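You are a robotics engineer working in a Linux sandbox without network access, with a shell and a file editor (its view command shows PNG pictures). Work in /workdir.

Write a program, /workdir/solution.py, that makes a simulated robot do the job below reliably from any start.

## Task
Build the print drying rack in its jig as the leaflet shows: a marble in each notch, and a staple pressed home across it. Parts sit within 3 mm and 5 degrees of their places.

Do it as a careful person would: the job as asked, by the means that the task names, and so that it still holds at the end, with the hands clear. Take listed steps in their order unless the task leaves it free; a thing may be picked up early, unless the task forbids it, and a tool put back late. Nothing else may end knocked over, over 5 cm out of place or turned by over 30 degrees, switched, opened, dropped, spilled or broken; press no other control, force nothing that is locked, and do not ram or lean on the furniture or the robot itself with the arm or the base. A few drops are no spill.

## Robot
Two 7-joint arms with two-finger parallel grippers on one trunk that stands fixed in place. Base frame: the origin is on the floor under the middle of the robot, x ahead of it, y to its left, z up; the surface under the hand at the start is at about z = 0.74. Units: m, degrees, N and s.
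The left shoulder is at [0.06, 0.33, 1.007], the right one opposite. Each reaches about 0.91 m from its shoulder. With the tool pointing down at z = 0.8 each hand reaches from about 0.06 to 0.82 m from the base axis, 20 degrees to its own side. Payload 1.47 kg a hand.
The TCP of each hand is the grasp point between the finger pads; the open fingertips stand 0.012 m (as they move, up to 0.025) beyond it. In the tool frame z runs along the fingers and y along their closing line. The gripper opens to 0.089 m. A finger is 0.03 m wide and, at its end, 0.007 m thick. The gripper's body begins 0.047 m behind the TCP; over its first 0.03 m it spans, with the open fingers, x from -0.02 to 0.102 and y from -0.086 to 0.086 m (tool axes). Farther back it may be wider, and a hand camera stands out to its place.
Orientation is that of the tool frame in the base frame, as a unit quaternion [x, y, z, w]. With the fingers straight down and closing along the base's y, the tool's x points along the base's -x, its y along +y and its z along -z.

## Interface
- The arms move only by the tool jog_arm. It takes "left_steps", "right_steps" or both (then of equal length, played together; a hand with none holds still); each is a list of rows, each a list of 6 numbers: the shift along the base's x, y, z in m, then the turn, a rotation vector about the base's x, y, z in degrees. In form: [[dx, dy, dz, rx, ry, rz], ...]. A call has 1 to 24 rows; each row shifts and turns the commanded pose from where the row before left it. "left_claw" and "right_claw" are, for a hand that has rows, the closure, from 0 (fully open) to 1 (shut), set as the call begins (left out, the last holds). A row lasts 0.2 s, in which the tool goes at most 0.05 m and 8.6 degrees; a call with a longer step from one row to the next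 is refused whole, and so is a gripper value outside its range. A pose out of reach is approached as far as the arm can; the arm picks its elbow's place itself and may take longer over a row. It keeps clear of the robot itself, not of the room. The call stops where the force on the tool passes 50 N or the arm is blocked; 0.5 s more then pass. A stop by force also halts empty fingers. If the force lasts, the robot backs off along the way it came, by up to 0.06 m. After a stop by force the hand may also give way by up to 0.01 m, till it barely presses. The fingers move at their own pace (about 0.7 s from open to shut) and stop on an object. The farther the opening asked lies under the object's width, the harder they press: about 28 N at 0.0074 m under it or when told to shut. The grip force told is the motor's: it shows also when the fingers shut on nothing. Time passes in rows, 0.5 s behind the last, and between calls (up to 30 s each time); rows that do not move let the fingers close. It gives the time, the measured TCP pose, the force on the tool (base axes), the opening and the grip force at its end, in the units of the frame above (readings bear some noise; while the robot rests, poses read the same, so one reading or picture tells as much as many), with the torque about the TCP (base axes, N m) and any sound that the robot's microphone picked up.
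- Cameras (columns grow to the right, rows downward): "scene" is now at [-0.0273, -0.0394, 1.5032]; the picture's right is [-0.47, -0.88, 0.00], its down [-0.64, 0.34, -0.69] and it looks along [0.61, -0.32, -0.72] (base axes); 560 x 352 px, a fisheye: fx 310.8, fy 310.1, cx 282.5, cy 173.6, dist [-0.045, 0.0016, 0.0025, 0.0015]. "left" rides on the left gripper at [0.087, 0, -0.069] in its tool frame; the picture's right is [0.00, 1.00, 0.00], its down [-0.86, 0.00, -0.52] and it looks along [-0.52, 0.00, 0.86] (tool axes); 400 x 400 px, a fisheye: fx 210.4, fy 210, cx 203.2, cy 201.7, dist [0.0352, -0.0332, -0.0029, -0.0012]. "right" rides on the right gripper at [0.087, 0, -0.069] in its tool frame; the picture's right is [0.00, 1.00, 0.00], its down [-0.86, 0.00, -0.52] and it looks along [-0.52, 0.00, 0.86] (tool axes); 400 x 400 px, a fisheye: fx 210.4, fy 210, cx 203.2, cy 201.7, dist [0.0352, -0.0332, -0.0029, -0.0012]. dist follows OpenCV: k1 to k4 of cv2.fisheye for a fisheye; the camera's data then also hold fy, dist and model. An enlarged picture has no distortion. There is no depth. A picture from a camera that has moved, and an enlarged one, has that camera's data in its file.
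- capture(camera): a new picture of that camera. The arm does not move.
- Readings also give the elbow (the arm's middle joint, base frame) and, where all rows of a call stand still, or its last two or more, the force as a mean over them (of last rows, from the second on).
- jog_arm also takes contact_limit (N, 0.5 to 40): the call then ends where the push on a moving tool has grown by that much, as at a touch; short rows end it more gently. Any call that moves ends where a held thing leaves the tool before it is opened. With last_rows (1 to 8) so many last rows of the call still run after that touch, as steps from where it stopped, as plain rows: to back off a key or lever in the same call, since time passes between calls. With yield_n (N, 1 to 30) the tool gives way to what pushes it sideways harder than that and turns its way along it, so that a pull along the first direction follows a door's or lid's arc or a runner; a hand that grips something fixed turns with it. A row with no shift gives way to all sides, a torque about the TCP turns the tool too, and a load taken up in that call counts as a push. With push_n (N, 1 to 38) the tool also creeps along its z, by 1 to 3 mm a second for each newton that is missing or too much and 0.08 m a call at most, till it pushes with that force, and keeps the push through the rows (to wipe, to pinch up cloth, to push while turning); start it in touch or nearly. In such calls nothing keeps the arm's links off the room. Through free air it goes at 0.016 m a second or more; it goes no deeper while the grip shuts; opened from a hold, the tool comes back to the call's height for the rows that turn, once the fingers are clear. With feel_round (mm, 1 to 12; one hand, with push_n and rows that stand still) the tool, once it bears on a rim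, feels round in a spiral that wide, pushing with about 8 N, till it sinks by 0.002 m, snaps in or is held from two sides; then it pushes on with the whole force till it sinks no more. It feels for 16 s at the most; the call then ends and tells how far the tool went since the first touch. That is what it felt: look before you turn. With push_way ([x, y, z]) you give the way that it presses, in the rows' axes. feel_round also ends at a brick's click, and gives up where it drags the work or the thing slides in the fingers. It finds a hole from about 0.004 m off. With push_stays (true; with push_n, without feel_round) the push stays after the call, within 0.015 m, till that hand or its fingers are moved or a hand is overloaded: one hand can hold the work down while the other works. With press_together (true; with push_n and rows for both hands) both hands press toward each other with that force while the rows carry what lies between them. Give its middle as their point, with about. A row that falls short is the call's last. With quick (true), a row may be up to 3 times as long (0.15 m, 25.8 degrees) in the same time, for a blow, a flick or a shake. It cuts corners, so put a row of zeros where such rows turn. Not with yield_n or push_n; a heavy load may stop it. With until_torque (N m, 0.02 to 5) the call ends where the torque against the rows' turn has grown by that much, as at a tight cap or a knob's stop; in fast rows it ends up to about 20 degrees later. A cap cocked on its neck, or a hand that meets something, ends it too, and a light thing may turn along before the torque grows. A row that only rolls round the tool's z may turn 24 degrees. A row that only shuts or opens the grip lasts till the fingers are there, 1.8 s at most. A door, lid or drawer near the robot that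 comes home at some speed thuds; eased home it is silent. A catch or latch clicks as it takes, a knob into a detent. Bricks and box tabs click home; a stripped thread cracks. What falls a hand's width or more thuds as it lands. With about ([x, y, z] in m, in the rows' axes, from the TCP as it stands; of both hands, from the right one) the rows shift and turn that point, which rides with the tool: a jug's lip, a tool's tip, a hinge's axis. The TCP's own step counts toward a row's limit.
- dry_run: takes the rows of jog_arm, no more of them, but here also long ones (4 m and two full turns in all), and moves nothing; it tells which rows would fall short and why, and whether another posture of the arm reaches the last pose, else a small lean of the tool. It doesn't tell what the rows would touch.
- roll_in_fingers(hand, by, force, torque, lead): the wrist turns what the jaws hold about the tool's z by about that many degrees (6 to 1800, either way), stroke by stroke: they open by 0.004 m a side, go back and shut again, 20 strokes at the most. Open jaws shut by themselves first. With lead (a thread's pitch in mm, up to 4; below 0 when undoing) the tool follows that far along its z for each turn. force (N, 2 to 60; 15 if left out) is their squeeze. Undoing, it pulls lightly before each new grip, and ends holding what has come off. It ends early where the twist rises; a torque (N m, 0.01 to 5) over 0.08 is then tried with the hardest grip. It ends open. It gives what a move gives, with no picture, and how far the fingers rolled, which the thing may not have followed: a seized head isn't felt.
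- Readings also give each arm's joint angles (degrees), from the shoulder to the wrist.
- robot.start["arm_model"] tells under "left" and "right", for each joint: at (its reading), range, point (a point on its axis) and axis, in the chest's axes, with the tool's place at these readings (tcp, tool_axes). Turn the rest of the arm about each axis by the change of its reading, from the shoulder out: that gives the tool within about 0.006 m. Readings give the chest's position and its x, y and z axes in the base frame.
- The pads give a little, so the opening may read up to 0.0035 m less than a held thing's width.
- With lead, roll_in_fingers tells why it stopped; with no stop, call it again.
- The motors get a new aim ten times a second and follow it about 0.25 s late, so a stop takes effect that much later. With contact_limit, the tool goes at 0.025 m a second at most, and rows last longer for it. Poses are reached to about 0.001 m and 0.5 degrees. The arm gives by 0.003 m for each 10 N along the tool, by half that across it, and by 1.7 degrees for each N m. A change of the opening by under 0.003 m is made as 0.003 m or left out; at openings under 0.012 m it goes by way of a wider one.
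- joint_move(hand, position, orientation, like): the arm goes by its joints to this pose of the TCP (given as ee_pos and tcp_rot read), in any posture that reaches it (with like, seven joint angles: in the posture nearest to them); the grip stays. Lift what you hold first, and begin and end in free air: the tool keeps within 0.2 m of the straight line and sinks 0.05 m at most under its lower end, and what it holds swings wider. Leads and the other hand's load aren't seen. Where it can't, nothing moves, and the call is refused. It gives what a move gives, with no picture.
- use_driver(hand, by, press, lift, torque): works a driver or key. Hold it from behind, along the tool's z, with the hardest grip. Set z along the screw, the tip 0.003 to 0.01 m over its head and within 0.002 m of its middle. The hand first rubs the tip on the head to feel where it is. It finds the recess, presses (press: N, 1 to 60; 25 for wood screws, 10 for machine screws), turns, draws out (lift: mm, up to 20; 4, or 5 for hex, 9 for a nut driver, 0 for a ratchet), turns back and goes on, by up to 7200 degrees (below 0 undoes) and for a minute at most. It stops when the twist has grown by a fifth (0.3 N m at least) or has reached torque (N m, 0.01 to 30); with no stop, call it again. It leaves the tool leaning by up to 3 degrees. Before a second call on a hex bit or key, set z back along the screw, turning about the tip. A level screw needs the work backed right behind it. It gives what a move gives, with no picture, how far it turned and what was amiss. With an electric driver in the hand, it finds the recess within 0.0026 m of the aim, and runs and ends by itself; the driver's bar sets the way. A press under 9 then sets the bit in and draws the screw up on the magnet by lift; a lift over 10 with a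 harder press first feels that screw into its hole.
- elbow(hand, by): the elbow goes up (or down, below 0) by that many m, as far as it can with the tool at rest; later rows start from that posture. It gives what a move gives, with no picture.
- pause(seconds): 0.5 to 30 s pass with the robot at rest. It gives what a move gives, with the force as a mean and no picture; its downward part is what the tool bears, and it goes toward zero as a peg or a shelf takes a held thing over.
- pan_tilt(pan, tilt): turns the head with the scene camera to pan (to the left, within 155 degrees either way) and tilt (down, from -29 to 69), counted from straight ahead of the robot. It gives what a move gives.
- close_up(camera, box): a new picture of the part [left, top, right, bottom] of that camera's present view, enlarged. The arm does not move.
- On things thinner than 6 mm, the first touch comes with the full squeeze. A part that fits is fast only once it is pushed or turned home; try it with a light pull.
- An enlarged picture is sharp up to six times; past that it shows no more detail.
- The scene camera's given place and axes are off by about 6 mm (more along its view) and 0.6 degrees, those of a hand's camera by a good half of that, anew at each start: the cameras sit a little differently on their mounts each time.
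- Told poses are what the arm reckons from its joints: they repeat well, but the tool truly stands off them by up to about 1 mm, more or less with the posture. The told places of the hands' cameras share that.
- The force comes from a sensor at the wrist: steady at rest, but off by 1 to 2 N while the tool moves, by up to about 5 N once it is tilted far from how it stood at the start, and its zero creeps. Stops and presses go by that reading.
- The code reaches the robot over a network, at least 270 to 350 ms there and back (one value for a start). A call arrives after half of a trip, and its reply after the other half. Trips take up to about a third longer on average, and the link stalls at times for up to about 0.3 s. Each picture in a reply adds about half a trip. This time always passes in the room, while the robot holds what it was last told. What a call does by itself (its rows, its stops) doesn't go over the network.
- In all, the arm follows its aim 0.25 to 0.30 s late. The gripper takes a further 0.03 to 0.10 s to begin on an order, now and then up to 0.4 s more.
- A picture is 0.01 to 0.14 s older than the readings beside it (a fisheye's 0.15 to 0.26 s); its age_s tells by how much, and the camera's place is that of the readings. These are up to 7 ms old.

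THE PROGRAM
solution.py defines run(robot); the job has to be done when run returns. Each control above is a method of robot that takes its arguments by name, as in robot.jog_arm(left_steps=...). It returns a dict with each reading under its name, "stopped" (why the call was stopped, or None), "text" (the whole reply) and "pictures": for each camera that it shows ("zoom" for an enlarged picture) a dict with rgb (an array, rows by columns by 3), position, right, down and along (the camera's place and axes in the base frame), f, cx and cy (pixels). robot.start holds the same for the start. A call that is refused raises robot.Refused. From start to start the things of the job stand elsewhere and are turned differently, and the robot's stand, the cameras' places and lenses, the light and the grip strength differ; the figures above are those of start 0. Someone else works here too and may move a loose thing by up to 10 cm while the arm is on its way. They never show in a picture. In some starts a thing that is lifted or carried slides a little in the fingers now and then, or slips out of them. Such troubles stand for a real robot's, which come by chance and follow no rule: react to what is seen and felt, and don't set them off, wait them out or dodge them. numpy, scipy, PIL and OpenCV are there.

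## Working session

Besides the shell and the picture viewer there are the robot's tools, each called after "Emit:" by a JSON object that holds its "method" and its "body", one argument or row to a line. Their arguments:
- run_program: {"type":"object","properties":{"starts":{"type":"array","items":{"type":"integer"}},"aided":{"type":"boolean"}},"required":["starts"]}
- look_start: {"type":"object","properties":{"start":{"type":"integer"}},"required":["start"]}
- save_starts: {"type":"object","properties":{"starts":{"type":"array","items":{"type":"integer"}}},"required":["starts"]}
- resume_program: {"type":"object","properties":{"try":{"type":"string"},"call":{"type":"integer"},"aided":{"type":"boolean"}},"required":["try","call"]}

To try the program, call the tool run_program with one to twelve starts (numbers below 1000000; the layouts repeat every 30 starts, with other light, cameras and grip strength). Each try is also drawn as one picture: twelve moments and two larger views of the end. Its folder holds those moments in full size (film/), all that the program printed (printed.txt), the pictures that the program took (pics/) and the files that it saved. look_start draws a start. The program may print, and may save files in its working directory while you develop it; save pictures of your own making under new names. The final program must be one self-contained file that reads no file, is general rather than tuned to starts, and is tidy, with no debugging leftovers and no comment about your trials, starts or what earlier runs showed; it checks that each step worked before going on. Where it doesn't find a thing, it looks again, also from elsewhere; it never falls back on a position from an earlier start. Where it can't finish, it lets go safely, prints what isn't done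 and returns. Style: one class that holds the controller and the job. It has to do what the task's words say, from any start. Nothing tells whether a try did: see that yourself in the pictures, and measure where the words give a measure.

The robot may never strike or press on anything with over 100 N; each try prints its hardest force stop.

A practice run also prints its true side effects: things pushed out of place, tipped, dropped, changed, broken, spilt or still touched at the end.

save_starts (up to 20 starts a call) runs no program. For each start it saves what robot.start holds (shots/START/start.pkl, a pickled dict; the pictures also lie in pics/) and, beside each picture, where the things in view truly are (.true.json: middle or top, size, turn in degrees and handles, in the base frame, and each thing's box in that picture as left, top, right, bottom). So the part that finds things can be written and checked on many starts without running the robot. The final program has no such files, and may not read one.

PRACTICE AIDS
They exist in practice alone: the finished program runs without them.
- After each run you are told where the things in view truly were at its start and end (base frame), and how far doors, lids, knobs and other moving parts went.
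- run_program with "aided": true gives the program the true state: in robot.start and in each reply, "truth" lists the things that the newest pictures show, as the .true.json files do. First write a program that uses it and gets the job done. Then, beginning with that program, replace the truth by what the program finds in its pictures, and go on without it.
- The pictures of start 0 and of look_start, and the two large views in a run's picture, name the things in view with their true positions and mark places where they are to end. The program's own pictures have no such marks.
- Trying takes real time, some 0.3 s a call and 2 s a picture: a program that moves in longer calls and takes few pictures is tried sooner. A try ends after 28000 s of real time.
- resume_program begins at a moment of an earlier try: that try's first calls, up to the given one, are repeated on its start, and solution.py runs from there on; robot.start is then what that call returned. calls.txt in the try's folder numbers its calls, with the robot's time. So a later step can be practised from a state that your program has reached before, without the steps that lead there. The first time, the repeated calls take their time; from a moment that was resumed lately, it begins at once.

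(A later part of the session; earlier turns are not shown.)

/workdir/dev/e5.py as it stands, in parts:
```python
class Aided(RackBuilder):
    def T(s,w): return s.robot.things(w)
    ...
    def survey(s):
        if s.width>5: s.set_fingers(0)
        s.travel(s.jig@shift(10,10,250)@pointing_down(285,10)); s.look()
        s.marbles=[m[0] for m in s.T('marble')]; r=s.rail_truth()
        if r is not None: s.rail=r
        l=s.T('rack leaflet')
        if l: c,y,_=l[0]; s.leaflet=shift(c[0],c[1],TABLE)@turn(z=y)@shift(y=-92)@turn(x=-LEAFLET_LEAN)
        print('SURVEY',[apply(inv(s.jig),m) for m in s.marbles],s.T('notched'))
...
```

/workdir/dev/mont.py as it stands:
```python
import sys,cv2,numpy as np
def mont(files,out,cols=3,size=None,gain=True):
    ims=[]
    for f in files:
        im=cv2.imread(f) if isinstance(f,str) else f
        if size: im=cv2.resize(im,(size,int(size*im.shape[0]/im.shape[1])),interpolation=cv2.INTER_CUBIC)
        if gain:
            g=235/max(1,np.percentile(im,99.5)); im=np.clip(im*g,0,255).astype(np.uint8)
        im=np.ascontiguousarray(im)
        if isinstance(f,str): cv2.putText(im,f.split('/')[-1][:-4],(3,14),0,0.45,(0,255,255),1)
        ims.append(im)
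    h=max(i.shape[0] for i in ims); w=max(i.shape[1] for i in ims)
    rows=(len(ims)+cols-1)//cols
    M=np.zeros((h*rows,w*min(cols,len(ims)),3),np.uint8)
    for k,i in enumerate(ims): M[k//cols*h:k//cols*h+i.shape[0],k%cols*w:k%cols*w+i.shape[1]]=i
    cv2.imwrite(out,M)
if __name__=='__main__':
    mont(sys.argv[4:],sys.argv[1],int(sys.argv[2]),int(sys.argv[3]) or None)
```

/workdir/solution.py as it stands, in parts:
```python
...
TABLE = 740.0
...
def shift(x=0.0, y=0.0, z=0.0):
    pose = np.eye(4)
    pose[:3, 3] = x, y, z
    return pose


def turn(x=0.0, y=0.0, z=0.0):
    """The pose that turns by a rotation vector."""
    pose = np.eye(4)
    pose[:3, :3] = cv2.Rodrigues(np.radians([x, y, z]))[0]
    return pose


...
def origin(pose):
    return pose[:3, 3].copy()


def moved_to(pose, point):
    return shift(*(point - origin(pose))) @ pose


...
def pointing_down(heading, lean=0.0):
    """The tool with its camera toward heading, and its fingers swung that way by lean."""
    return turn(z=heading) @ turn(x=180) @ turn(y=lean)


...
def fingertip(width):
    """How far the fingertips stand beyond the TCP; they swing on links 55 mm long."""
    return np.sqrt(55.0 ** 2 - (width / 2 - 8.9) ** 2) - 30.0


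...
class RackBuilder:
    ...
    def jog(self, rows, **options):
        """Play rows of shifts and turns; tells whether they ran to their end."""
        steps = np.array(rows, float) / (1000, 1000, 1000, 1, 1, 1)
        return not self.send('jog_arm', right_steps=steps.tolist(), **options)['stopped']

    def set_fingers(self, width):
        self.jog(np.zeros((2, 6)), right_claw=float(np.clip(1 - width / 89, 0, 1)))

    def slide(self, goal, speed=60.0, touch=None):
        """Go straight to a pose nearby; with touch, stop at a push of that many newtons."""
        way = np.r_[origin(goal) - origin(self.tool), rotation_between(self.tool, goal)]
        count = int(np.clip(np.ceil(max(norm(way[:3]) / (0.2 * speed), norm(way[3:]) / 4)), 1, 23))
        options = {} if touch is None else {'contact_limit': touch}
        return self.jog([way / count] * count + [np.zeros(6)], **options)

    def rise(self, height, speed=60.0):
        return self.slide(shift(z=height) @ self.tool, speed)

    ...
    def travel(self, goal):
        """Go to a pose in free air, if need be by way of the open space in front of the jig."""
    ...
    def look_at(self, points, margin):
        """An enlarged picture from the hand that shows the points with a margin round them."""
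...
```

```bash
cd /workdir && cat dev/e5.py dev/e6.py dev/rec.py dev/show.py dev/sum.sh
```

```text
class Aided(RackBuilder):
    def T(s,w): return s.robot.things(w)
    def rail_truth(s):
        r=s.T('notched')
        if not r: return None
        c,y,t=r[0]; return shift(*c)@turn(z=y)@shift(z=13)
    def survey(s):
        if s.width>5: s.set_fingers(0)
        s.travel(s.jig@shift(10,10,250)@pointing_down(285,10)); s.look()
        s.marbles=[m[0] for m in s.T('marble')]; r=s.rail_truth()
        if r is not None: s.rail=r
        l=s.T('rack leaflet')
        if l: c,y,_=l[0]; s.leaflet=shift(c[0],c[1],TABLE)@turn(z=y)@shift(y=-92)@turn(x=-LEAFLET_LEAN)
        print('SURVEY',[apply(inv(s.jig),m) for m in s.marbles],s.T('notched'))
    def inhand(s,w,tag):
        L=[(apply(inv(s.tool),c),y,t) for c,y,t in s.T(w)]
        if not L: print('INHAND',w,tag,None); return None
        x=min(L,key=lambda a:norm(a[0])); print('INHAND',w,tag,*x); return x[0]
    def pick_marble(s,m):
        s.marbles=[x for x in s.marbles if x is not m]
        sol=[o for o in s.obstacles() if distance(m-(0,0,11),[o])>0]
        ch=[]
        for h,l,x in product(range(0,360,15),(0,-12,12,-22,22,35),(0,-4,4,-8,8)):
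            pose=moved_to(s.jig@pointing_down(h,l),m)@shift(-x,0,5-fingertip(20))
            if apply(pose,hand_points(20))[:,2].min()>m[2]-9: ch.append((abs(l)/6+abs(x)/2+abs((h+180)%360-180)/180,pose))
        g=s.best_pose(ch,(20,27),sol); require(g is not None,'no grasp')
        print('GRASP',(inv(s.jig)@g)[:3,0].round(2).tolist(),apply(inv(g),m))
        s.set_fingers(27); s.travel(g@shift(z=-HOVER)); s.look_at(m,25)
        require(any(norm(c-m)<2 for c,_,_ in s.T('marble')),'MOVED marble')
        ok=s.slide(g,25,touch=5)
        if not ok: s.slide(g@shift(z=-HOVER)); require(0,'BUMP')
        s.look_at(m,20); s.set_fingers(10); s.look_at(m,20); s.inhand('marble','grip')
        s.slide(g@shift(z=-HOVER)); require(s.holds(20),'LOST marble')
    def drop_marble(s,place,h):
        p=apply(s.tool,(0,0,20)); s.look_at(p,20); x=s.inhand('marble','lifted')
        g=moved_to(s.jig@pointing_down(h),place)@shift(*-x)
        s.travel(shift(z=25)@g); s.look_at(apply(s.tool,x),35); s.inhand('marble','over'); require(s.holds(20),'LOST marble')
        s.slide(shift(z=5)@g,25,touch=4); s.look_at(apply(s.tool,x),32); x=s.inhand('marble','low'); require(s.holds(20),'LOST marble')
        g=moved_to(s.jig@pointing_down(h),place)@shift(-x[0],0,-x[2])
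        s.slide(g,10,touch=3); s.set_fingers(27); s.rise(25)
    def rail_step(s):
        s.survey()
        for m in s.marbles:
            if (np.abs(apply(inv(s.jig),m)[:2])<(135,50)).all():
                free=[apply(s.dimple_block,(0,y,24.5)) for y in BLOCK_PLACES]; free=[p for p in free if all(norm(p-x)>30 for x in s.marbles)]
                s.pick_marble(m); s.drop_marble(free[0],300); return False
        rail=s.rail; s.rail=None
        ch=[(abs(x)/15+(h>0)*.5,rail@shift(x,0,-15+fingertip(56))@pointing_down(h)) for x in (0,15,-30,35,-45,50) for h in (0,180)]
        g=s.best_pose(ch,(56,68),s.obstacles()); s.rail=rail; require(g is not None,'no rail grasp')
        s.set_fingers(68); s.travel(g@shift(z=-HOVER)); s.look(); s.look_at(apply(rail,[(-110,0,0),(110,0,0)]),20)
        require(norm(origin(s.rail_truth())-origin(rail))<2,'MOVED rail')
        if not s.slide(g,25,touch=5): s.slide(g@shift(z=-HOVER)); require(0,'BUMP')
        s.set_fingers(0); s.look(); s.inhand('notched','grip'); held=inv(g)@rail; s.rail=None; s.load=apply(held,box_points(RAIL,20))
        try:
            s.rise(55,30); s.look(); s.inhand('notched','lift'); require(s.holds(56),'LOST rail')
            seat=s.jig@shift(z=35); s.travel(shift(z=35)@seat@inv(held)); s.look(); s.look_at(apply(s.tool,[(20,0,8),(110,0,8)]),20); x=s.inhand('notched','over'); require(s.holds(56),'LOST rail')
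            held[0,3]=x[0]
            s.slide(shift(z=16)@seat@inv(held),25,touch=5); s.look(); s.inhand('notched','low')
            s.slide(shift(z=-3)@seat@inv(held),10,touch=10); s.look(); s.inhand('notched','in')
        finally: s.load=np.empty((0,3))
        s.set_fingers(68); s.rise(60); s.look(); s.look_at(apply(seat,[(-110,0,0),(110,0,0)]),20); s.rail=s.rail_truth(); print(s.T('notched'))
        require(norm(origin(s.rail)-origin(seat))<2,'not seated'); return True
    def marble_step(s,n):
        s.survey(); place=apply(s.rail,MARBLE_PLACE+(n,0,0))
        free=[m for m in s.marbles if distance(m,[(s.rail,RAIL,0)])>0]; require(free,'no marble')
        s.pick_marble(free[0]); s.drop_marble(place+(0,0,18),0)
        s.travel(moved_to(s.jig@pointing_down(0),place+(0,0,70))@shift(-80)); s.look_at(place,32)
        print('MARBLE ERR',min((apply(inv(s.rail),c)-MARBLE_PLACE-(n,0,0) for c,_,_ in s.T('marble')),key=norm,default=None)); return True
    def staple_step(s,n,y):
        bar=s.staple_block@shift(0,y,STAPLE_TOP-1.5); z=fingertip(51)-7.5
        g=bar@pointing_down(270)@shift(z=-z)
        if s.posture(g) is None: g=g@turn(z=180)
        ends=lambda:apply(s.tool,[(0,-27,z),(0,27,z+20)])
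        s.set_fingers(62); s.travel(g@shift(z=-40)); s.look_at(apply(bar,[(-33,0,0),(33,0,0)]),12)
        require(s.slide(g,25,touch=5),'BUMP'); s.look_at(ends(),8); s.set_fingers(35); s.look_at(ends(),8); s.inhand('staple','grip')
        s.rise(20,20); s.rise(45); s.look_at(ends(),8); s.inhand('staple','lift'); require(s.holds(51),'LOST staple')
        home=s.rail@shift(n,HOLE_LINE,19.5)
        g=s.best_pose([(c,home@pointing_down(h)@shift(z=-z)) for c,h in ((0,270),(1,90))],(51,),s.fixtures())
        s.travel(shift(z=20)@g); s.look_at(ends(),12); s.inhand('staple','over'); require(s.holds(51),'LOST staple')
        s.slide(shift(z=3)@g,25,touch=3); s.look_at(ends(),8); s.inhand('staple','low')
        ok=s.slide(shift(z=-10)@g,8,touch=8); s.look_at(ends(),8); s.inhand('staple','in')
        if not ok:
            print('STUCK'); r=s.send('jog_arm',right_steps=[[0]*6]*3,push_n=8,feel_round=3); print(r['text'][-300:]); s.look_at(ends(),8); s.inhand('staple','felt')
        s.set_fingers(60); s.rise(16); s.look_at(ends(),12); s.set_fingers(0); f0=s.force
        top=moved_to(g,apply(s.rail,(n,HOLE_LINE,3+fingertip(0)))); k=s.snaps
        s.slide(shift(z=-2)@top,8,touch=3); gone=np.zeros(3)
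        while s.snaps==k and (s.force-f0)[2]<42 and gone[2]>-45:
            step=np.r_[0.3*(s.force-f0)[:2],-2]; gone+=step; s.jog([np.r_[step,0,0,0],np.zeros(6)])
        s.jog([np.r_[-gone/6,0,0,0]]*6+[(0,0,3,0,0,0)]*8)
        place=apply(s.rail,MARBLE_PLACE+(n,0,0)); s.travel(moved_to(g,place+(0,0,70))@shift(-80)); s.look_at(place,32)
        print('STAPLE',s.snaps-k,gone,[(apply(inv(s.rail),c),y,t) for c,y,t in s.T('staple')],[apply(inv(s.rail),c)-MARBLE_PLACE for c,_,_ in s.T('marble')]); return True
    def persist(s,f,*a,n=5):
        for i in range(n):
            try:
                if f(*a): return
            except RuntimeError as e:
                print('SETBACK',e); s.look(); print([(t,s.T(t)) for t in ('marble','notched','staple')])
                s.set_fingers(s.width+10); s.slide(raised_to(s.tool,TRAVEL_HEIGHT))
        require(n==1,'gave up')
    def build(s):
        d=(np.array([.38,.27,1.06])-s.reading['left_ee_pos'])/10
        s.send('jog_arm',left_steps=[[*map(float,d),0,0,0]]*10)
        j,_=find_sketch(s.view_of(s.lens),JIG_SKETCH,shift(550,-250,755)@turn(z=-90),(250,250))
        s.jig=shift(*(np.round((j[:2,3]-(35,-5))/50)*50+(35,-5)),TABLE)@turn(z=-90)
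        s.staple_block=s.jig@shift(-200,-40); s.dimple_block=s.jig@shift(190,-40)
        s.survey()
        for u,v,z,h in ((-110,-20,110,0),(-20,-20,110,0),(20,-20,110,180),(110,-20,110,180)):
            s.travel(s.jig@shift(u,v,z)@pointing_down(h)); s.look_at(apply(s.jig,SCREWS),15)
        s.persist(s.rail_step,n=8)
        for n in NOTCHES: s.persist(s.marble_step,n)
        for n,y in zip(NOTCHES,BLOCK_PLACES): s.persist(s.staple_step,n,y,n=1)
        s.survey()

def setup(s,x,y):
    s.jig=shift(x,y,TABLE)@turn(z=-90); s.staple_block=s.jig@shift(-200,-40); s.dimple_block=s.jig@shift(190,-40)
def pinch(s,g,c,w0,w1,pre):
    g=moved_to(g,np.r_[g[:2,3],TABLE+fingertip(w0)])
    s.set_fingers(w0); s.travel(shift(z=40)@g); s.slide(shift(z=5)@g,20,touch=3); s.slide(shift(z=-2)@g,5,touch=3); s.jog([(0,0,-pre,0,0,0),np.zeros(6)]); s.look_at(c,35)
    s.set_fingers(w1); s.inhand('staple','grip'); s.jog([(0,0,1,0,0,0)]*8); s.rise(30,20); s.look_at(apply(s.tool,(0,0,24)),40); s.inhand('staple','lift'); return g
def low(s):
    s.look(); c,yaw,t=min(s.T('staple'),key=lambda a:a[0][2]); print(c,yaw,t); return c,shift(*c)@pointing_down(yaw+180),t
def roll(s,c,d,h,lean,x,pre):
    g=moved_to(s.jig@pointing_down(h,lean),c+(0,0,10))@shift(-x,0,-fingertip(0))
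    if s.width>2: s.set_fingers(0)
    s.travel(shift(z=30)@g); s.slide(shift(z=4)@g,20,touch=2); s.slide(shift(z=-3)@g,4,touch=1.5); s.jog([(0,0,-pre,0,0,0),np.zeros(6)])
    near=lambda:min((m for m,_,_ in s.T('marble')),key=lambda m:norm(m-c))-c
    s.look_at(c,35); print('PRESSED',near())
    d=s.jig[:3,:3]@np.r_[d,0]; n=int(norm(d))+1; s.jog([np.r_[d/n,0,0,0]]*n+[np.zeros(6)]); print('ROLLED',d,near())
    s.jog([(0,0,1,0,0,0)]*6); print('LIFT',near()); s.rise(30); s.look_at(c,35); print('END',near()); return c+near()
def build(s):
    setup(s,585,-255); c,S,t=low(s)
    g=pinch(s,S@shift(0,12)@turn(z=90),c,56,45,1)
    g=s.dimple_block@shift(0,-55,14+fingertip(51))@pointing_down(270)@shift(20)
    s.travel(shift(z=25)@g); s.slide(shift(z=1)@g,10,touch=3); s.look_at(apply(s.tool,(-15,0,24)),35); s.inhand('staple','down')
    s.set_fingers(58); s.rise(50,20); s.look_at(apply(g,(-15,0,24)),40)
    c,S,t=low(s); print(apply(inv(s.dimple_block),c))
    g=moved_to(s.jig@pointing_down(270,t),c)@shift(z=-9-fingertip(51)+7.5)
    s.set_fingers(62); s.travel(g@shift(z=-45)); s.look_at(c,40); s.slide(g,20,touch=3); s.set_fingers(35); s.inhand('staple','grip'); s.rise(40,20);s.look_at(apply(s.tool,(0,0,24)),35); s.inhand('staple','lift')
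    s.rise(-40,20); s.set_fingers(60); s.slide(g@shift(z=-60)); s.survey()
    c=min(s.marbles,key=lambda m:m[1])
    c=roll(s,c,(-3,-12),270,0,-6,1); c=roll(s,c,(3,12),270,0,10,1); c=roll(s,c,(4,8),270,0,0,1); c=roll(s,c,(-4,-8),270,0,-6,1)
Aided.build=build


# ======== practice harness (not part of the program) ========
import pickle, sys, traceback
np.set_printoptions(precision=1, suppress=True, linewidth=200)
class Rec:
    def __init__(s, robot):
        s.r = robot; s.start = dict(robot.start)
        if 'dist' not in s.start.get('pictures', {}).get('right', {}) or 'right_ee_pos' not in s.start:
            s.start.update(robot.jog_arm(right_steps=[[0] * 6])); s.start['pictures'] = robot.capture(camera='right')['pictures']
        pass; s.Refused = robot.Refused; s.log = []; s.calls = []
        s.state = {k: v for k, v in s.start.items() if k not in ('pictures', 'text', 'truth')}
        s.truth = robot.start.get('truth'); s.n = 0; s.b = None
    def things(s, w):
        T = s.truth or []
        T = T if isinstance(T, list) else T['things']
        return [(np.array(t['centre']) * 1e3, t['yaw'], t['tilt']) for t in T if w in t['name']]
    def __getattr__(s, name):
        f = getattr(s.r, name)
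        def call(**k):
            who = '>'.join(x.name for x in traceback.extract_stack() if x.name in dir(RackBuilder) + dir(type(s.b)) and x.name not in ('send', 'jog', 'build', 'persist'))
            try: r = f(**k)
            except s.r.Refused as e:
                print('REFUSED', who, e); raise
            s.n += 1
            s.state.update({k: v for k, v in r.items() if k not in ('pictures', 'text', 'truth')})
            if r.get('truth') is not None: s.truth = r['truth']
            extra = [l for l in r['text'].split('\n') if l.startswith('heard')]
            s.calls.append(dict(n=s.n, name=name, who=who, args=k, state=dict(s.state), truth=r.get('truth')))
            if r.get('pictures'):
                p = r['pictures'].get('zoom') or r['pictures'][k['camera']]
                s.log.append(dict(name=who, n=s.n, cam=k['camera'], pic=p, state=dict(s.state), truth=r.get('truth'),
                                  vars={a: np.copy(getattr(s.b, a)) for a in ('mount_error', 'jig', 'rail', 'leaflet', 'staple_block', 'dimple_block', 'marbles', 'camera')}))
                print(f'#{s.n} pic{len(s.log) - 1}', who)
            else:
                print(f'#{s.n} t{r["t"]}', who, np.array(r['right_ee_pos']) * 1e3, 'F', np.array(r['right_wrist_force']), 'w', round(r['right_width'] * 1e3, 1), r['right_grip_force'],
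                      ('STOP ' + r['stopped'][:110]) if r['stopped'] else '', *extra)
            return r
        return call
def run(robot):
    r = Rec(robot); out = sys.stdout; sys.stdout = open('log.txt', 'w')
    try:
        r.b = globals().get('Aided', RackBuilder)(r); r.b.build()
    except Exception:
        print(traceback.format_exc())
    finally:
        sys.stdout.close(); sys.stdout = out
        pickle.dump(r.log, open('out.pkl', 'wb')); pickle.dump(r.calls, open('calls.pkl', 'wb'))
import sys,pickle,cv2,numpy as np,glob,os
from mont import mont
def rundir(run):
    run=str(run); return glob.glob(f'/workdir/runs/{int(run.split("/")[0]):03d}_start'+(run.split('/')[1] if '/' in run else '*'))[0]
def load(run): return pickle.load(open(rundir(run)+'/out.pkl','rb'))
def bright(rgb):
    im=rgb[...,::-1].copy(); g=235/np.percentile(im,99.5); return np.clip(255*(np.clip(im*g,0,None)/255)**0.8,0,255).astype('u1')
if __name__=='__main__':
    if os.path.exists(sys.argv[2]): os.remove(sys.argv[2])
    L=load(sys.argv[1]); ims=[]
    for i in (sys.argv[5:] or range(len(L))):
        if int(i)>=len(L): continue
        e=L[int(i)]; im=bright(e['pic']['rgb'])
        cv2.putText(im,f"{i} {e['name'][-40:]}",(3,14),0,0.45,(0,255,255),1); ims.append(im)
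    mont(ims,sys.argv[2],int(sys.argv[3]),int(sys.argv[4]) or None,gain=False)
for r in /workdir/runs/$1_*; do echo == $(basename $r); grep -E "${2:-STOP|SETBACK|heard|REFUSED|MARBLE|STUCK|Error}" $r/log.txt | grep -v -e "changed by as much" -e "heard: snap" | sed -e 's/  */ /g' -e 's/; the commanded.*//' -e 's/stopped in row//' -e 's/(right hand)://' | cut -c1-${3:-170}; done
```

```bash
cd /workdir && cat runs/014_start31/log.txt | cut -c1-220; cat runs/013_start31/log.txt | cut -c1-200 | tail -40
```

```text
#1 pic0 look
[ 516. -303.  742.] 66.0 90
#2 t386.4 set_fingers [ 594.9 -265.2  989.7] F [-0.4  0.  -0.1] w 55.9 0.1 
#3 t394.0 travel>swing [ 504.7 -298.4  801.3] F [-0.4  0.  -0.1] w 55.9 0.0 
#4 t396.8 slide [ 504.9 -298.   766.5] F [-0.6 -0.4 -0.3] w 55.9 0.1 
#5 t399.0 slide [ 504.8 -298.   761.9] F [-0.2  0.   0.1] w 55.9 0.0 STOP stopped in row 7 (right hand): the force on the tool changed by as much as was asked; the commanded pose now l
#6 t400.3  [ 504.7 -297.9  761.8] F [-1.   0.1  2.5] w 56.4 0.4 
#7 pic1 look_at
#8 t402.8 set_fingers [ 505.9 -297.8  763. ] F [-2.2  1.1  6.5] w 50.9 16.7 
INHAND staple grip [-12.2  -0.2  21. ] 66.0 90
#9 t405.3  [ 504.6 -298.6  769.2] F [-0.2 -0.3 -0.6] w 50.9 16.2 
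#10 t407.9 rise>slide [ 505.2 -298.4  799. ] F [-0.4  0.  -0.4] w 50.9 16.5 
#11 pic2 look_at
INHAND staple lift [-12.1  -0.7  21. ] 66.0 90
#12 t413.4 travel>swing [ 483.1 -401.4  796.9] F [-0.5 -0.3 -0.5] w 45.1 0.1 STOP stopped (right hand): the held thing left the tool; the commanded pose is now the measured one
Traceback (most recent call last):
  File "solution.py", line 659, in run
    r.b = globals().get('Aided', RackBuilder)(r); r.b.build()
                                                  ~~~~~~~~~^^
  File "solution.py", line 608, in build
    s.travel(shift(z=25)@g); s.slide(shift(z=1)@g,10,touch=3); s.look_at(apply(s.tool,(-15,0,24)),35); s.inhand('staple','down')
    ~~~~~~~~^^^^^^^^^^^^^^^
  File "solution.py", line 428, in travel
    if self.swing(goal):
       ~~~~~~~~~~^^^^^^
  File "solution.py", line 423, in swing
    require(not reply['stopped'], 'the arm was stopped on its way')
    ~~~~~~~^^^^^^^^^^^^^^^^^^^^^^^^^^^^^^^^^^^^^^^^^^^^^^^^^^^^^^^^
  File "solution.py", line 52, in require
    raise RuntimeError(trouble)
RuntimeError: the arm was stopped on its way

#2 t386.4 set_fingers [ 594.9 -265.2  989.7] F [-0.4 -0.2  0. ] w 55.9 0.1 
#3 t394.0 travel>swing [ 504.7 -298.4  801.3] F [-0.4  0.  -0.1] w 55.9 0.0 
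#4 t396.8 slide [ 504.9 -298.   766.5] F [-0.6 -0.4 -0.3] w 55.9 0.1 
#5 t399.0 slide [ 504.8 -298.   761.9] F [-0.2  0.   0.1] w 55.9 0.0 STOP stopped in row 7 (right hand): the force on the tool changed by as much as was asked; the commanded pose now l
#6 t400.3  [ 504.8 -297.8  761.7] F [-1.9  0.2  4.6] w 56.4 0.9 
#7 pic1 look_at
#8 t402.3 set_fingers [ 505.9 -297.9  763. ] F [-2.2 -0.2  7.4] w 51.1 27.7 
INHAND staple grip [-11.3  -0.6  21. ] 66.0 90
#9 t404.7  [ 505.1 -298.2  768.2] F [-0.3 -0.1 -0.4] w 50.9 27.2 
#10 t407.4 rise>slide [ 505.  -298.1  798.3] F [-0.3 -0.2 -0.4] w 50.9 27.5 
#11 pic2 look_at
INHAND staple lift [-11.1  -0.4  21.3] 66.0 90
#12 t411.1 slide [ 455.  -298.2  764.2] F [-0.3 -0.1 -0.3] w 50.9 27.2 
#13 t412.5 set_fingers [ 455.2 -298.3  764.3] F [-0.4  0.  -0.1] w 58.1 0.0 
#14 t414.4 rise>slide [ 455.6 -298.4  804.2] F [-0.4  0.1 -0.1] w 58.1 0.0 
#15 pic3 look
[ 466. -303.  742.] 66.0 90
#16 t416.6 set_fingers [ 455.6 -298.5  804. ] F [-0.4  0.1 -0.1] w 12.5 0.0 
#17 t419.1 travel>swing [ 474.2 -306.1  804.9] F [-0.6  0.1 -0.1] w 12.5 0.1 
#18 t422.0 slide [ 474.5 -307.9  769.5] F [-0.3  0.1 -0.2] w 12.5 0.1 
#19 t424.2 slide [ 474.5 -306.9  765.1] F [-0.6 -0.2 -0.1] w 12.5 0.0 STOP stopped in row 7 (right hand): the force on the tool changed by as much as was asked; the commanded pose now l
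#20 t425.5  [ 475. -307.  765.] F [-4.   0.1 10.4] w 12.7 0.6 
#21 pic4 look_at
#22 t427.2 set_fingers [ 477.6 -307.   768.2] F [ 1.8 -0.4  3. ] w 0.0 21.7 STOP stopped in row 1 (right hand): the force on the tool passed its limit at 60 N (the readings are from after the
INHAND staple grip [-0.8  0.8 17.2] 66.0 176
#23 t429.6  [ 475.7 -306.9  773.3] F [-0.5  0.  -0.5] w 0.0 22.3 
#24 t432.3 rise>slide [ 476.  -306.8  803.8] F [-0.4 -0.1 -0.6] w 0.0 22.3 
#25 pic5 look_at
INHAND staple lift [-0.5 14.5 61.8] 66.0 90
Traceback (most recent call last):
  File "solution.py", line 649, in run
    r.b = globals().get('Aided', RackBuilder)(r); r.b.build()
                                                  ~~~~~~~~~^^
  File "solution.py", line 599, in build
    c,S,t=low(s); pinch(s,S@shift(0,-9)@turn(z=180),c,12,1,4); require(s.width>1.2,'none')
                                                               ~~~~~~~^^^^^^^^^^^^^^^^^^^^
  File "solution.py", line 52, in require
    raise RuntimeError(trouble)
RuntimeError: none
```

View /workdir/start0/pics/000_right.png

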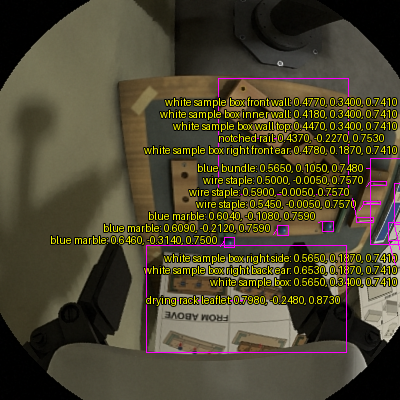

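```bash
cd /workdir && sed -i 's/c,56,45,1)/c,56,38,1.5)/' dev/e6.py && cat dev/p/1_*.py dev/p/2_*.py dev/p/3_*.py dev/e5.py dev/e6.py dev/rec.py > solution.py
```

```text
(no output)
```

Emit:
{"method": "resume_program", "body": {
  "try": "009_start31",
  "call": 211,
  "aided": true
}}

```text
start 31: the program ran to its end; ended at 510 s after 69 calls; force stops 0; side effects: none; picture: runs/015_start31/film.png
truly, at the start (base frame, m): notched rail middle [0.442, -0.258, 0.753], turned -114.0 degrees; blue marble middle [0.485, -0.497, 0.75], turned 150.0 degrees; blue marble middle [0.567, -0.483, 0.75], turned -164.0 degrees; blue marble middle [0.629, -0.496, 0.75], turned -125.0 degrees; wire staple middle [0.5, -0.055, 0.757], turned -90.0 degrees; wire staple middle [0.545, -0.055, 0.757], turned -90.0 degrees; white sample box right front ear middle [0.478, 0.137, 0.741], turned to -0.0 degrees (shut 90.0, open 0.0); blue bundle middle [0.565, 0.055, 0.748], turned 0.0 degrees; white sample box right side middle [0.565, 0.137, 0.741], turned to 0.0 degrees (shut 90.0, open 0.0); white sample box inner wall middle [0.418, 0.29, 0.741], turned to -0.0 degrees (shut 90.0, open 0.0); white sample box wall top middle [0.447, 0.29, 0.741], turned to -0.0 degrees (shut 90.0, open 0.0); white sample box front wall middle [0.477, 0.29, 0.741], turned to -0.0 degrees (shut 90.0, open 0.0); white sample box right back ear middle [0.653, 0.137, 0.741], turned to 0.0 degrees (shut 90.0, open 0.0); white sample box middle [0.565, 0.29, 0.741], turned -90.0 degrees
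truly, at the end (base frame, m): notched rail middle [0.585, -0.255, 0.762], turned -90.0 degrees; blue marble middle [0.583, -0.329, 0.763], turned -22.0 degrees; blue marble middle [0.583, -0.253, 0.763], turned 16.0 degrees; blue marble middle [0.584, -0.177, 0.763], turned 54.0 degrees; wire staple middle [0.485, -0.445, 0.749], turned 90.0 degrees; wire staple middle [0.582, -0.255, 0.768], turned -90.0 degrees; wire staple middle [0.582, -0.179, 0.768], turned -90.0 degrees; drying rack leaflet middle [0.792, -0.29, 0.873], turned -80.0 degrees; white sample box inner wall middle [0.418, 0.29, 0.741], turned to -0.0 degrees (shut 90.0, open 0.0); white sample box wall top middle [0.447, 0.29, 0.741], turned to -0.0 degrees (shut 90.0, open 0.0); white sample box front wall middle [0.477, 0.29, 0.741], turned to -0.0 degrees (shut 90.0, open 0.0); white sample box right front ear middle [0.478, 0.137, 0.741], turned to -0.0 degrees (shut 90.0, open 0.0); white sample box middle [0.565, 0.29, 0.741], turned -90.0 degrees; white sample box left front ear middle [0.478, 0.443, 0.741], turned to -0.0 degrees (shut 90.0, open 0.0); blue bundle middle [0.565, 0.055, 0.748], turned 0.0 degrees; white sample box right side middle [0.565, 0.137, 0.741], turned to 0.0 degrees (shut 90.0, open 0.0)
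truly, parts that move: white sample box right front ear turns from 90 (shut) to 0 (open) degrees: -0 at the start, -0 to -0 on the way, -0 at the end; white sample box right side turns from 90 (shut) to 0 (open) degrees: 0 at the start, 0 to 0 on the way, 0 at the end; white sample box inner wall turns from 90 (shut) to 0 (open) degrees: -0 at the start, -0 to -0 on the way, -0 at the end; white sample box wall top turns from 90 (shut) to 0 (open) degrees: -0 at the start, -0 to -0 on the way, -0 at the end; white sample box front wall turns from 90 (shut) to 0 (open) degrees: -0 at the start, -0 to -0 on the way, -0 at the end; white sample box right back ear turns from 90 (shut) to 0 (open) degrees: 0 at the start, 0 to 0 on the way, 0 at the end; white sample box left front ear turns from 90 (shut) to 0 (open) degrees: -0 at the start, -0 to -0 on the way, -0 at the end; white sample box left side turns from 90 (shut) to 0 (open) degrees: 0 at the start, 0 to 0 on the way, 0 at the end
```

```bash
cd /workdir && cat runs/015_start31/log.txt | sed -e 's/  */ /g' | cut -c1-120; cd dev; python show.py 15 c.png 5 320
```

```text
#1 pic0 look
[ 516. -303. 742.] 66.0 90
#2 t386.4 set_fingers [ 594.9 -265.2 989.7] F [-0.4 0. -0.1] w 55.9 0.1 
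#3 t394.0 travel>swing [ 504.7 -298.4 801.3] F [-0.4 0. -0.1] w 55.9 0.0 
#4 t396.8 slide [ 504.9 -298. 766.5] F [-0.6 -0.4 -0.3] w 55.9 0.1 
#5 t399.0 slide [ 504.8 -298. 761.9] F [-0.2 0. 0.1] w 55.9 0.0 STOP stopped in row 7 (right hand): the force on the too
#6 t400.3 [ 504.7 -297.9 761.8] F [-1. 0.2 2.5] w 56.4 0.4 
#7 pic1 look_at
#8 t402.5 set_fingers [ 505.6 -297.8 763. ] F [-1.3 -0.3 5.1] w 50.9 28.0 
INHAND staple grip [-11.6 -0.5 21. ] 66.0 90
#9 t404.9 [ 504.7 -298.1 768. ] F [-0.2 -0.1 -0.2] w 50.9 27.6 
#10 t407.7 rise>slide [ 505.1 -298.4 798.9] F [-0.1 -0.2 -0.4] w 50.9 27.9 
#11 pic2 look_at
INHAND staple lift [-11.8 0.2 20.9] 66.0 90
#12 t415.3 travel>swing [ 470.3 -445.1 801.7] F [-0.2 0.2 -0.2] w 50.9 27.9 
#13 t419.1 slide [ 470. -445.3 776.8] F [ 0. 0.4 -0.6] w 50.9 27.8 STOP stopped in row 14 (right hand): the force on the
#14 pic3 look_at
INHAND staple down [-12. 0.3 20.8] 90.0 90
#15 t421.1 set_fingers [ 470. -445.4 776.8] F [ 0. 0.3 -0.6] w 57.6 0.1 
#16 t424.8 rise>slide [ 469.8 -445.8 826.3] F [-0.5 0. -0.7] w 57.6 0.0 
#17 pic4 look_at
#18 pic5 look
[ 485. -445. 749.] 90.0 40
[ 0. -60. 9.]
#19 t427.0 set_fingers [ 469.8 -445.8 826.2] F [-0.4 -0.1 -0.7] w 61.7 0.1 
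#20 t429.3 travel>swing [ 529.1 -445.3 801.7] F [ 0.2 -0.4 -0.6] w 61.7 0.1 
#21 pic6 look_at
#22 t433.3 slide [ 500.8 -444.8 766.8] F [ 0.1 0. -0.2] w 61.7 0.1 
#23 t435.0 set_fingers [ 501. -445.1 767.3] F [ 0.3 -0.9 1.4] w 51.1 28.2 
INHAND staple grip [ 0.6 0. 24.3] 90.0 40
#24 t438.0 rise>slide [ 500.7 -445.4 807.2] F [ 0.1 -0.1 -0.6] w 51.1 27.9 
#25 pic7 look_at
INHAND staple lift [ 0.4 0.3 24. ] 90.0 40
#26 t441.6 rise>slide [ 500.6 -444.6 767.6] F [ 0.3 0. -0.3] w 51.1 27.9 
#27 t443.1 set_fingers [ 500.6 -444.6 767.6] F [ 0.2 0. -0.4] w 60.0 0.1 
#28 t445.2 slide [ 538.4 -445.8 812.3] F [-0.2 -0.1 -0.5] w 60.0 0.0 
#29 t446.8 survey>set_fingers [ 538.3 -445.8 812.3] F [ 0. -0.1 -0.5] w 0.0 22.1 
#30 t448.6 survey>travel>swing [ 594.5 -264.2 990.7] F [ 0.1 0.5 -0.5] w 0.0 21.7 
#31 pic8 survey>look
SURVEY [array([73., -2., 23.]), array([-3., -1., 23.]), array([-79., -1., 23.])] [(array([ 586., -254., 762.]), -90.0, 0
#32 t450.9 travel>swing [ 576.5 -327.7 827. ] F [-0.5 0. -0.6] w 0.0 21.9 
#33 t453.4 slide [ 577.6 -328.3 800.8] F [-0.4 0.3 -0.7] w 0.0 22.0 
#34 t455.3 slide [ 577.7 -328.2 799.2] F [-0.4 -0.3 0.1] w 0.0 21.4 STOP stopped in row 5 (right hand): the force on the
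#35 t456.6 [ 577.7 -328.2 799.2] F [-0.9 -0.1 2. ] w 0.0 21.9 
#36 pic9 look_at
PRESSED [0. 0. 0.]
#37 t460.8 [ 566.3 -325. 799.3] F [ 1.4 -0.6 2.7] w 0.0 21.6 
ROLLED [-12. 3. 0.] [0. 0. 0.]
#38 t462.8 [ 566.1 -325.6 804.4] F [-0.8 0.2 -0.5] w 0.0 21.9 
LIFT [0. 0. 0.]
#39 t464.5 rise>slide [ 565.1 -325.6 834.3] F [-0.4 0. -0.5] w 0.0 22.5 
#40 pic10 look_at
END [0. 0. 0.]
#41 t466.3 travel>swing [ 593.1 -328.2 827.3] F [-0.1 0. -0.7] w 0.0 22.1 
#42 t468.8 slide [ 592.7 -328.1 801.5] F [-0.7 0.3 -0.5] w 0.0 21.7 
#43 t470.7 slide [ 592.9 -328.2 799.4] F [-0.6 0. 0.1] w 0.0 21.9 STOP stopped in row 5 (right hand): the force on the t
#44 t471.9 [ 593. -328.2 799.4] F [-1. 0.1 2.4] w 0.0 21.2 
#45 pic11 look_at
PRESSED [0. 0. 0.]
#46 t476.2 [ 604.3 -330.5 799.5] F [-2.7 0.4 2.9] w 0.0 22.7 
ROLLED [12. -3. 0.] [ 0. -1. 0.]
#47 t478.3 [ 604.9 -331.1 804.4] F [-0.7 -0.1 -0.6] w 0.0 21.7 
LIFT [ 0. -1. 0.]
#48 t479.9 rise>slide [ 604.9 -330.8 834.7] F [-0.7 0. -0.2] w 0.0 21.2 
#49 pic12 look_at
END [ 0. -1. 0.]
#50 t481.8 travel>swing [ 583.2 -329.1 827.1] F [-0.4 0. -0.3] w 0.0 21.5 
#51 t484.2 slide [ 583.1 -329.1 801. ] F [-0.3 0. 0. ] w 0.0 21.8 
#52 t486.3 slide [ 583.3 -329.3 799.3] F [-0.4 0.2 0. ] w 0.0 21.5 STOP stopped in row 6 (right hand): the force on the 
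#53 t487.5 [ 583.3 -329.4 799.3] F [-0.6 0.2 2.3] w 0.0 21.9 
#54 pic13 look_at
PRESSED [0. 0. 0.]
#55 t490.9 [ 585.4 -330.4 799.1] F [-14.3 4.5 8.4] w 0.0 21.6 
ROLLED [ 8. -4. 0.] [0. 0. 0.]
#56 t493.0 [ 590.5 -333.4 803.7] F [-0.7 -0.3 -0.2] w 0.0 21.9 
LIFT [0. 0. 0.]
#57 t494.6 rise>slide [ 590.7 -332.9 834.8] F [-0.3 0.1 -0.5] w 0.0 21.6 
#58 pic14 look_at
END [0. 0. 0.]
#59 t496.3 travel>swing [ 577. -329.1 826.8] F [-0.7 0.1 -0.9] w 0.0 21.6 
#60 t498.8 slide [ 576.9 -329.2 801.8] F [-0.6 0. -0.5] w 0.0 21.2 
#61 t500.6 slide [ 576.5 -329.3 799.4] F [-0.6 0.3 0. ] w 0.0 21.2 STOP stopped in row 5 (right hand): the force on the 
#62 t501.9 [ 576.5 -329.3 799.3] F [-1.3 0.4 2.4] w 0.0 21.4 
#63 pic15 look_at
PRESSED [0. 0. 0.]
#64 t505.2 [ 569.1 -325.9 799.4] F [ 0.8 -0.2 2.1] w 0.0 21.4 
ROLLED [-8. 4. 0.] [0. 0. 0.]
#65 t507.3 [ 569.1 -325.8 804.2] F [-0.4 0.3 -0.3] w 0.0 21.8 
LIFT [0. 0. 0.]
#66 t509.0 rise>slide [ 569. -325.7 833.8] F [-0.7 0.3 -0.5] w 0.0 21.5 
#67 pic16 look_at
END [0. 0. 0.]
```

View /workdir/dev/c.png

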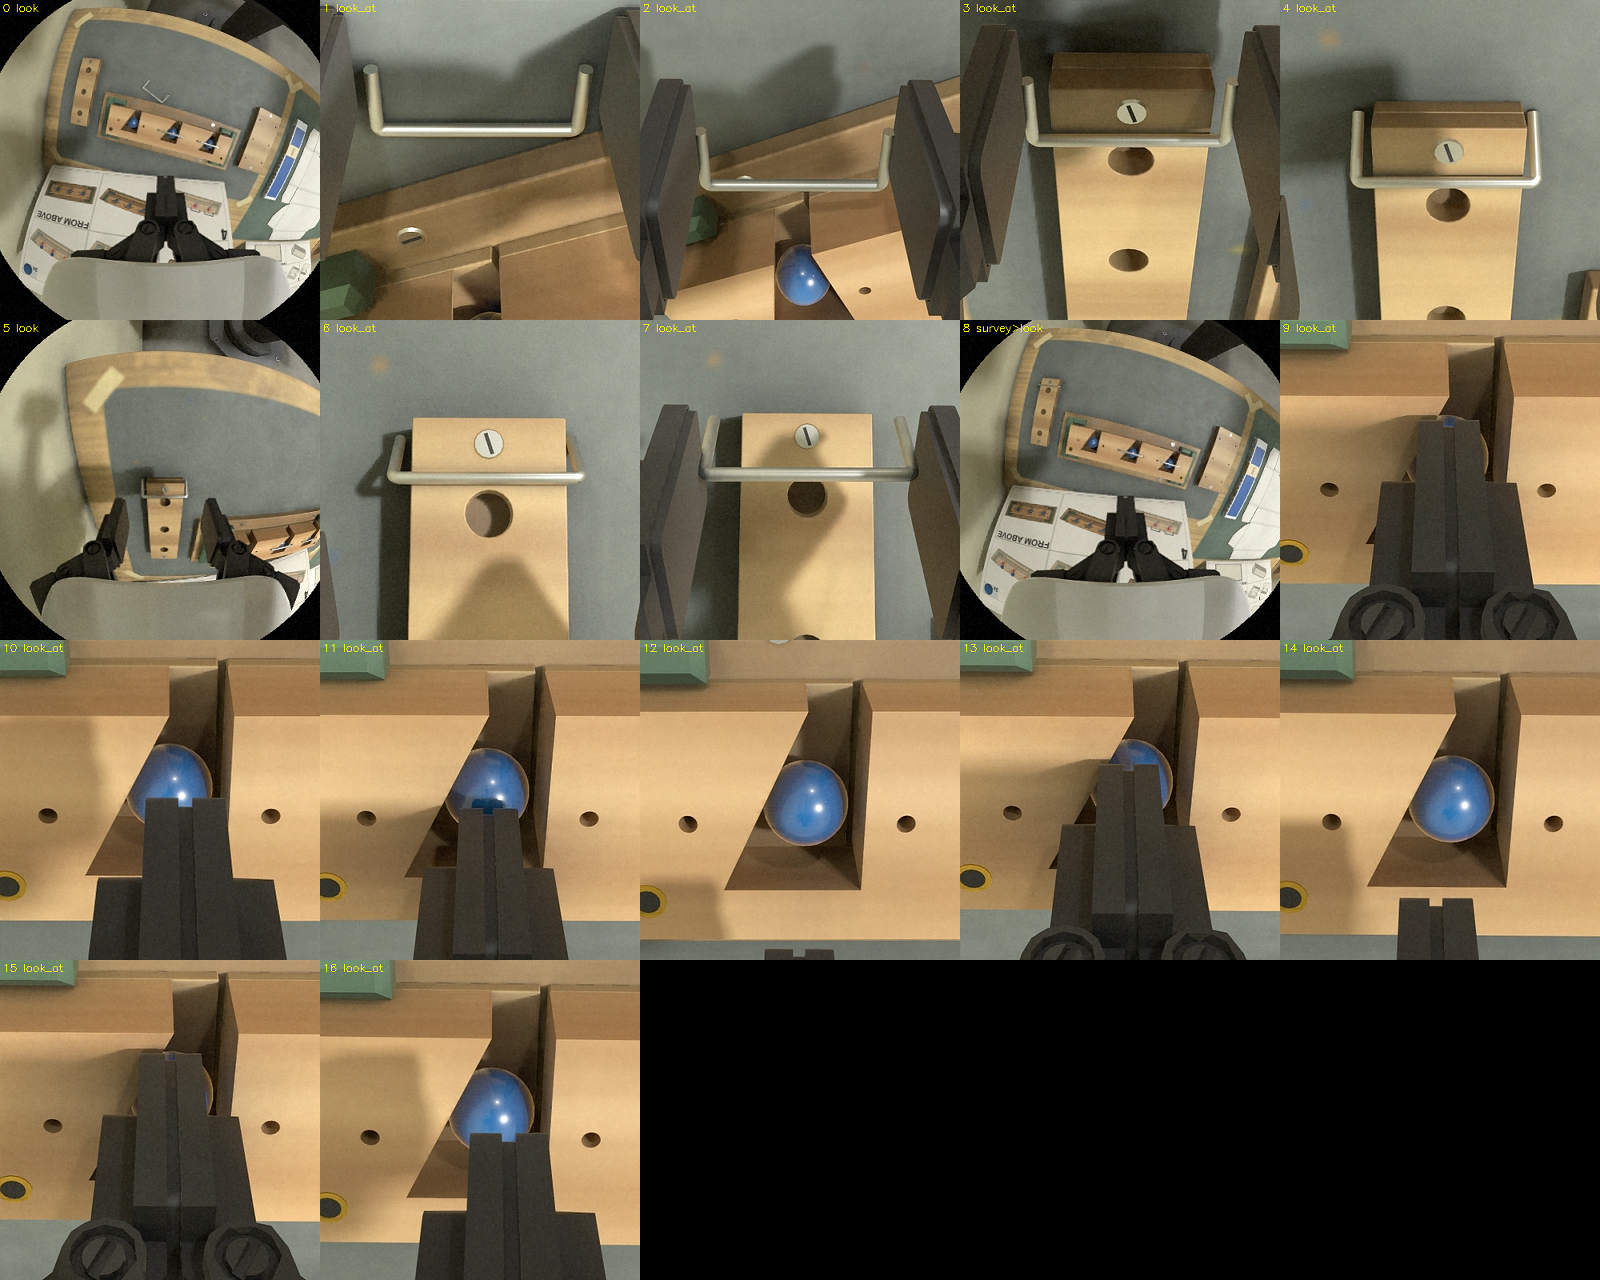

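```bash
cd /workdir && cat > dev/e6.py <<'EOF'

def setup(s,x,y):
    s.jig=shift(x,y,TABLE)@turn(z=-90); s.staple_block=s.jig@shift(-200,-40); s.dimple_block=s.jig@shift(190,-40)
def roll(s,c,d,h,lean,pre):
    d=s.jig[:3,:3]@np.r_[d,0]
    g=moved_to(s.jig@pointing_down(h,lean),c+(0,0,10)-d/2)@shift(15*np.sign(lean),0,-fingertip(0))
    if s.width>2: s.set_fingers(0)
    s.travel(shift(z=30)@g); s.slide(shift(z=4)@g,20,touch=2); s.slide(shift(z=-3)@g,4,touch=1.5); print('TOUCH',origin(s.tool)-origin(g)); s.jog([(0,0,-pre,0,0,0),np.zeros(6)])
    near=lambda:min((m for m,_,_ in s.T('marble')),key=lambda m:norm(m-c))-c
    print('PRESSED',near())
    n=int(2*norm(d))+1; s.jog([np.r_[2*d/n,0,0,0]]*n+[np.zeros(6)]*3); print('ROLLED',d,near())
    s.jog([(0,0,.5,0,0,0)]*10); print('LIFT',near()); s.rise(50); s.look_at(c,35); print('END',near()); return c+near()
def build(s):
    setup(s,585,-255); s.survey()
    c=min(s.marbles,key=lambda m:m[1])
    c=roll(s,c,(-1,-6),270,30,1); c=roll(s,c,(1,6),270,30,1); c=roll(s,c,(3,4),270,-25,1); c=roll(s,c,(-3,-4),270,-25,1)
    c=roll(s,c,(0,-3),270,30,1); c=roll(s,c,(0,8),270,30,1); c=roll(s,c,(3,0),270,30,1); c=roll(s,c,(-4,-8),270,30,1)
Aided.build=build
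EOF
cat dev/p/1_*.py dev/p/2_*.py dev/p/3_*.py dev/e5.py dev/e6.py dev/rec.py > solution.py
```

```text
(no output)
```

Emit:
{"method": "resume_program", "body": {
  "try": "009_start31",
  "call": 211,
  "aided": true
}}

```text
start 31: the program ran to its end; ended at 525 s after 68 calls; force stops 0; side effects: none; picture: runs/016_start31/film.png
truly, at the start (base frame, m): notched rail middle [0.442, -0.258, 0.753], turned -114.0 degrees; blue marble middle [0.485, -0.497, 0.75], turned 150.0 degrees; blue marble middle [0.567, -0.483, 0.75], turned -164.0 degrees; blue marble middle [0.629, -0.496, 0.75], turned -125.0 degrees; wire staple middle [0.5, -0.055, 0.757], turned -90.0 degrees; wire staple middle [0.545, -0.055, 0.757], turned -90.0 degrees; white sample box right front ear middle [0.478, 0.137, 0.741], turned to -0.0 degrees (shut 90.0, open 0.0); blue bundle middle [0.565, 0.055, 0.748], turned 0.0 degrees; white sample box right side middle [0.565, 0.137, 0.741], turned to 0.0 degrees (shut 90.0, open 0.0); white sample box inner wall middle [0.418, 0.29, 0.741], turned to -0.0 degrees (shut 90.0, open 0.0); white sample box wall top middle [0.447, 0.29, 0.741], turned to -0.0 degrees (shut 90.0, open 0.0); white sample box front wall middle [0.477, 0.29, 0.741], turned to -0.0 degrees (shut 90.0, open 0.0); white sample box right back ear middle [0.653, 0.137, 0.741], turned to 0.0 degrees (shut 90.0, open 0.0); white sample box middle [0.565, 0.29, 0.741], turned -90.0 degrees
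truly, at the end (base frame, m): notched rail middle [0.586, -0.255, 0.762], turned -90.0 degrees; blue marble middle [0.58, -0.327, 0.763], turned -11.0 degrees; blue marble middle [0.584, -0.252, 0.763], turned 16.0 degrees; blue marble middle [0.584, -0.176, 0.763], turned 55.0 degrees; wire staple middle [0.516, -0.303, 0.742], turned 66.0 degrees; wire staple middle [0.583, -0.255, 0.768], turned -90.0 degrees; wire staple middle [0.583, -0.179, 0.768], turned -90.0 degrees; drying rack leaflet middle [0.792, -0.29, 0.873], turned -80.0 degrees; white sample box inner wall middle [0.418, 0.29, 0.741], turned to -0.0 degrees (shut 90.0, open 0.0); white sample box wall top middle [0.447, 0.29, 0.741], turned to -0.0 degrees (shut 90.0, open 0.0); white sample box front wall middle [0.477, 0.29, 0.741], turned to -0.0 degrees (shut 90.0, open 0.0); white sample box right front ear middle [0.478, 0.137, 0.741], turned to -0.0 degrees (shut 90.0, open 0.0); white sample box middle [0.565, 0.29, 0.741], turned -90.0 degrees; white sample box left front ear middle [0.478, 0.443, 0.741], turned to -0.0 degrees (shut 90.0, open 0.0); white sample box right side middle [0.565, 0.137, 0.741], turned to 0.0 degrees (shut 90.0, open 0.0); blue bundle middle [0.565, 0.055, 0.748], turned 0.0 degrees
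truly, parts that move: white sample box right front ear turns from 90 (shut) to 0 (open) degrees: -0 at the start, -0 to -0 on the way, -0 at the end; white sample box right side turns from 90 (shut) to 0 (open) degrees: 0 at the start, 0 to 0 on the way, 0 at the end; white sample box inner wall turns from 90 (shut) to 0 (open) degrees: -0 at the start, -0 to -0 on the way, -0 at the end; white sample box wall top turns from 90 (shut) to 0 (open) degrees: -0 at the start, -0 to -0 on the way, -0 at the end; white sample box front wall turns from 90 (shut) to 0 (open) degrees: -0 at the start, -0 to -0 on the way, -0 at the end; white sample box right back ear turns from 90 (shut) to 0 (open) degrees: 0 at the start, 0 to 0 on the way, 0 at the end; white sample box left front ear turns from 90 (shut) to 0 (open) degrees: -0 at the start, -0 to -0 on the way, -0 at the end
```

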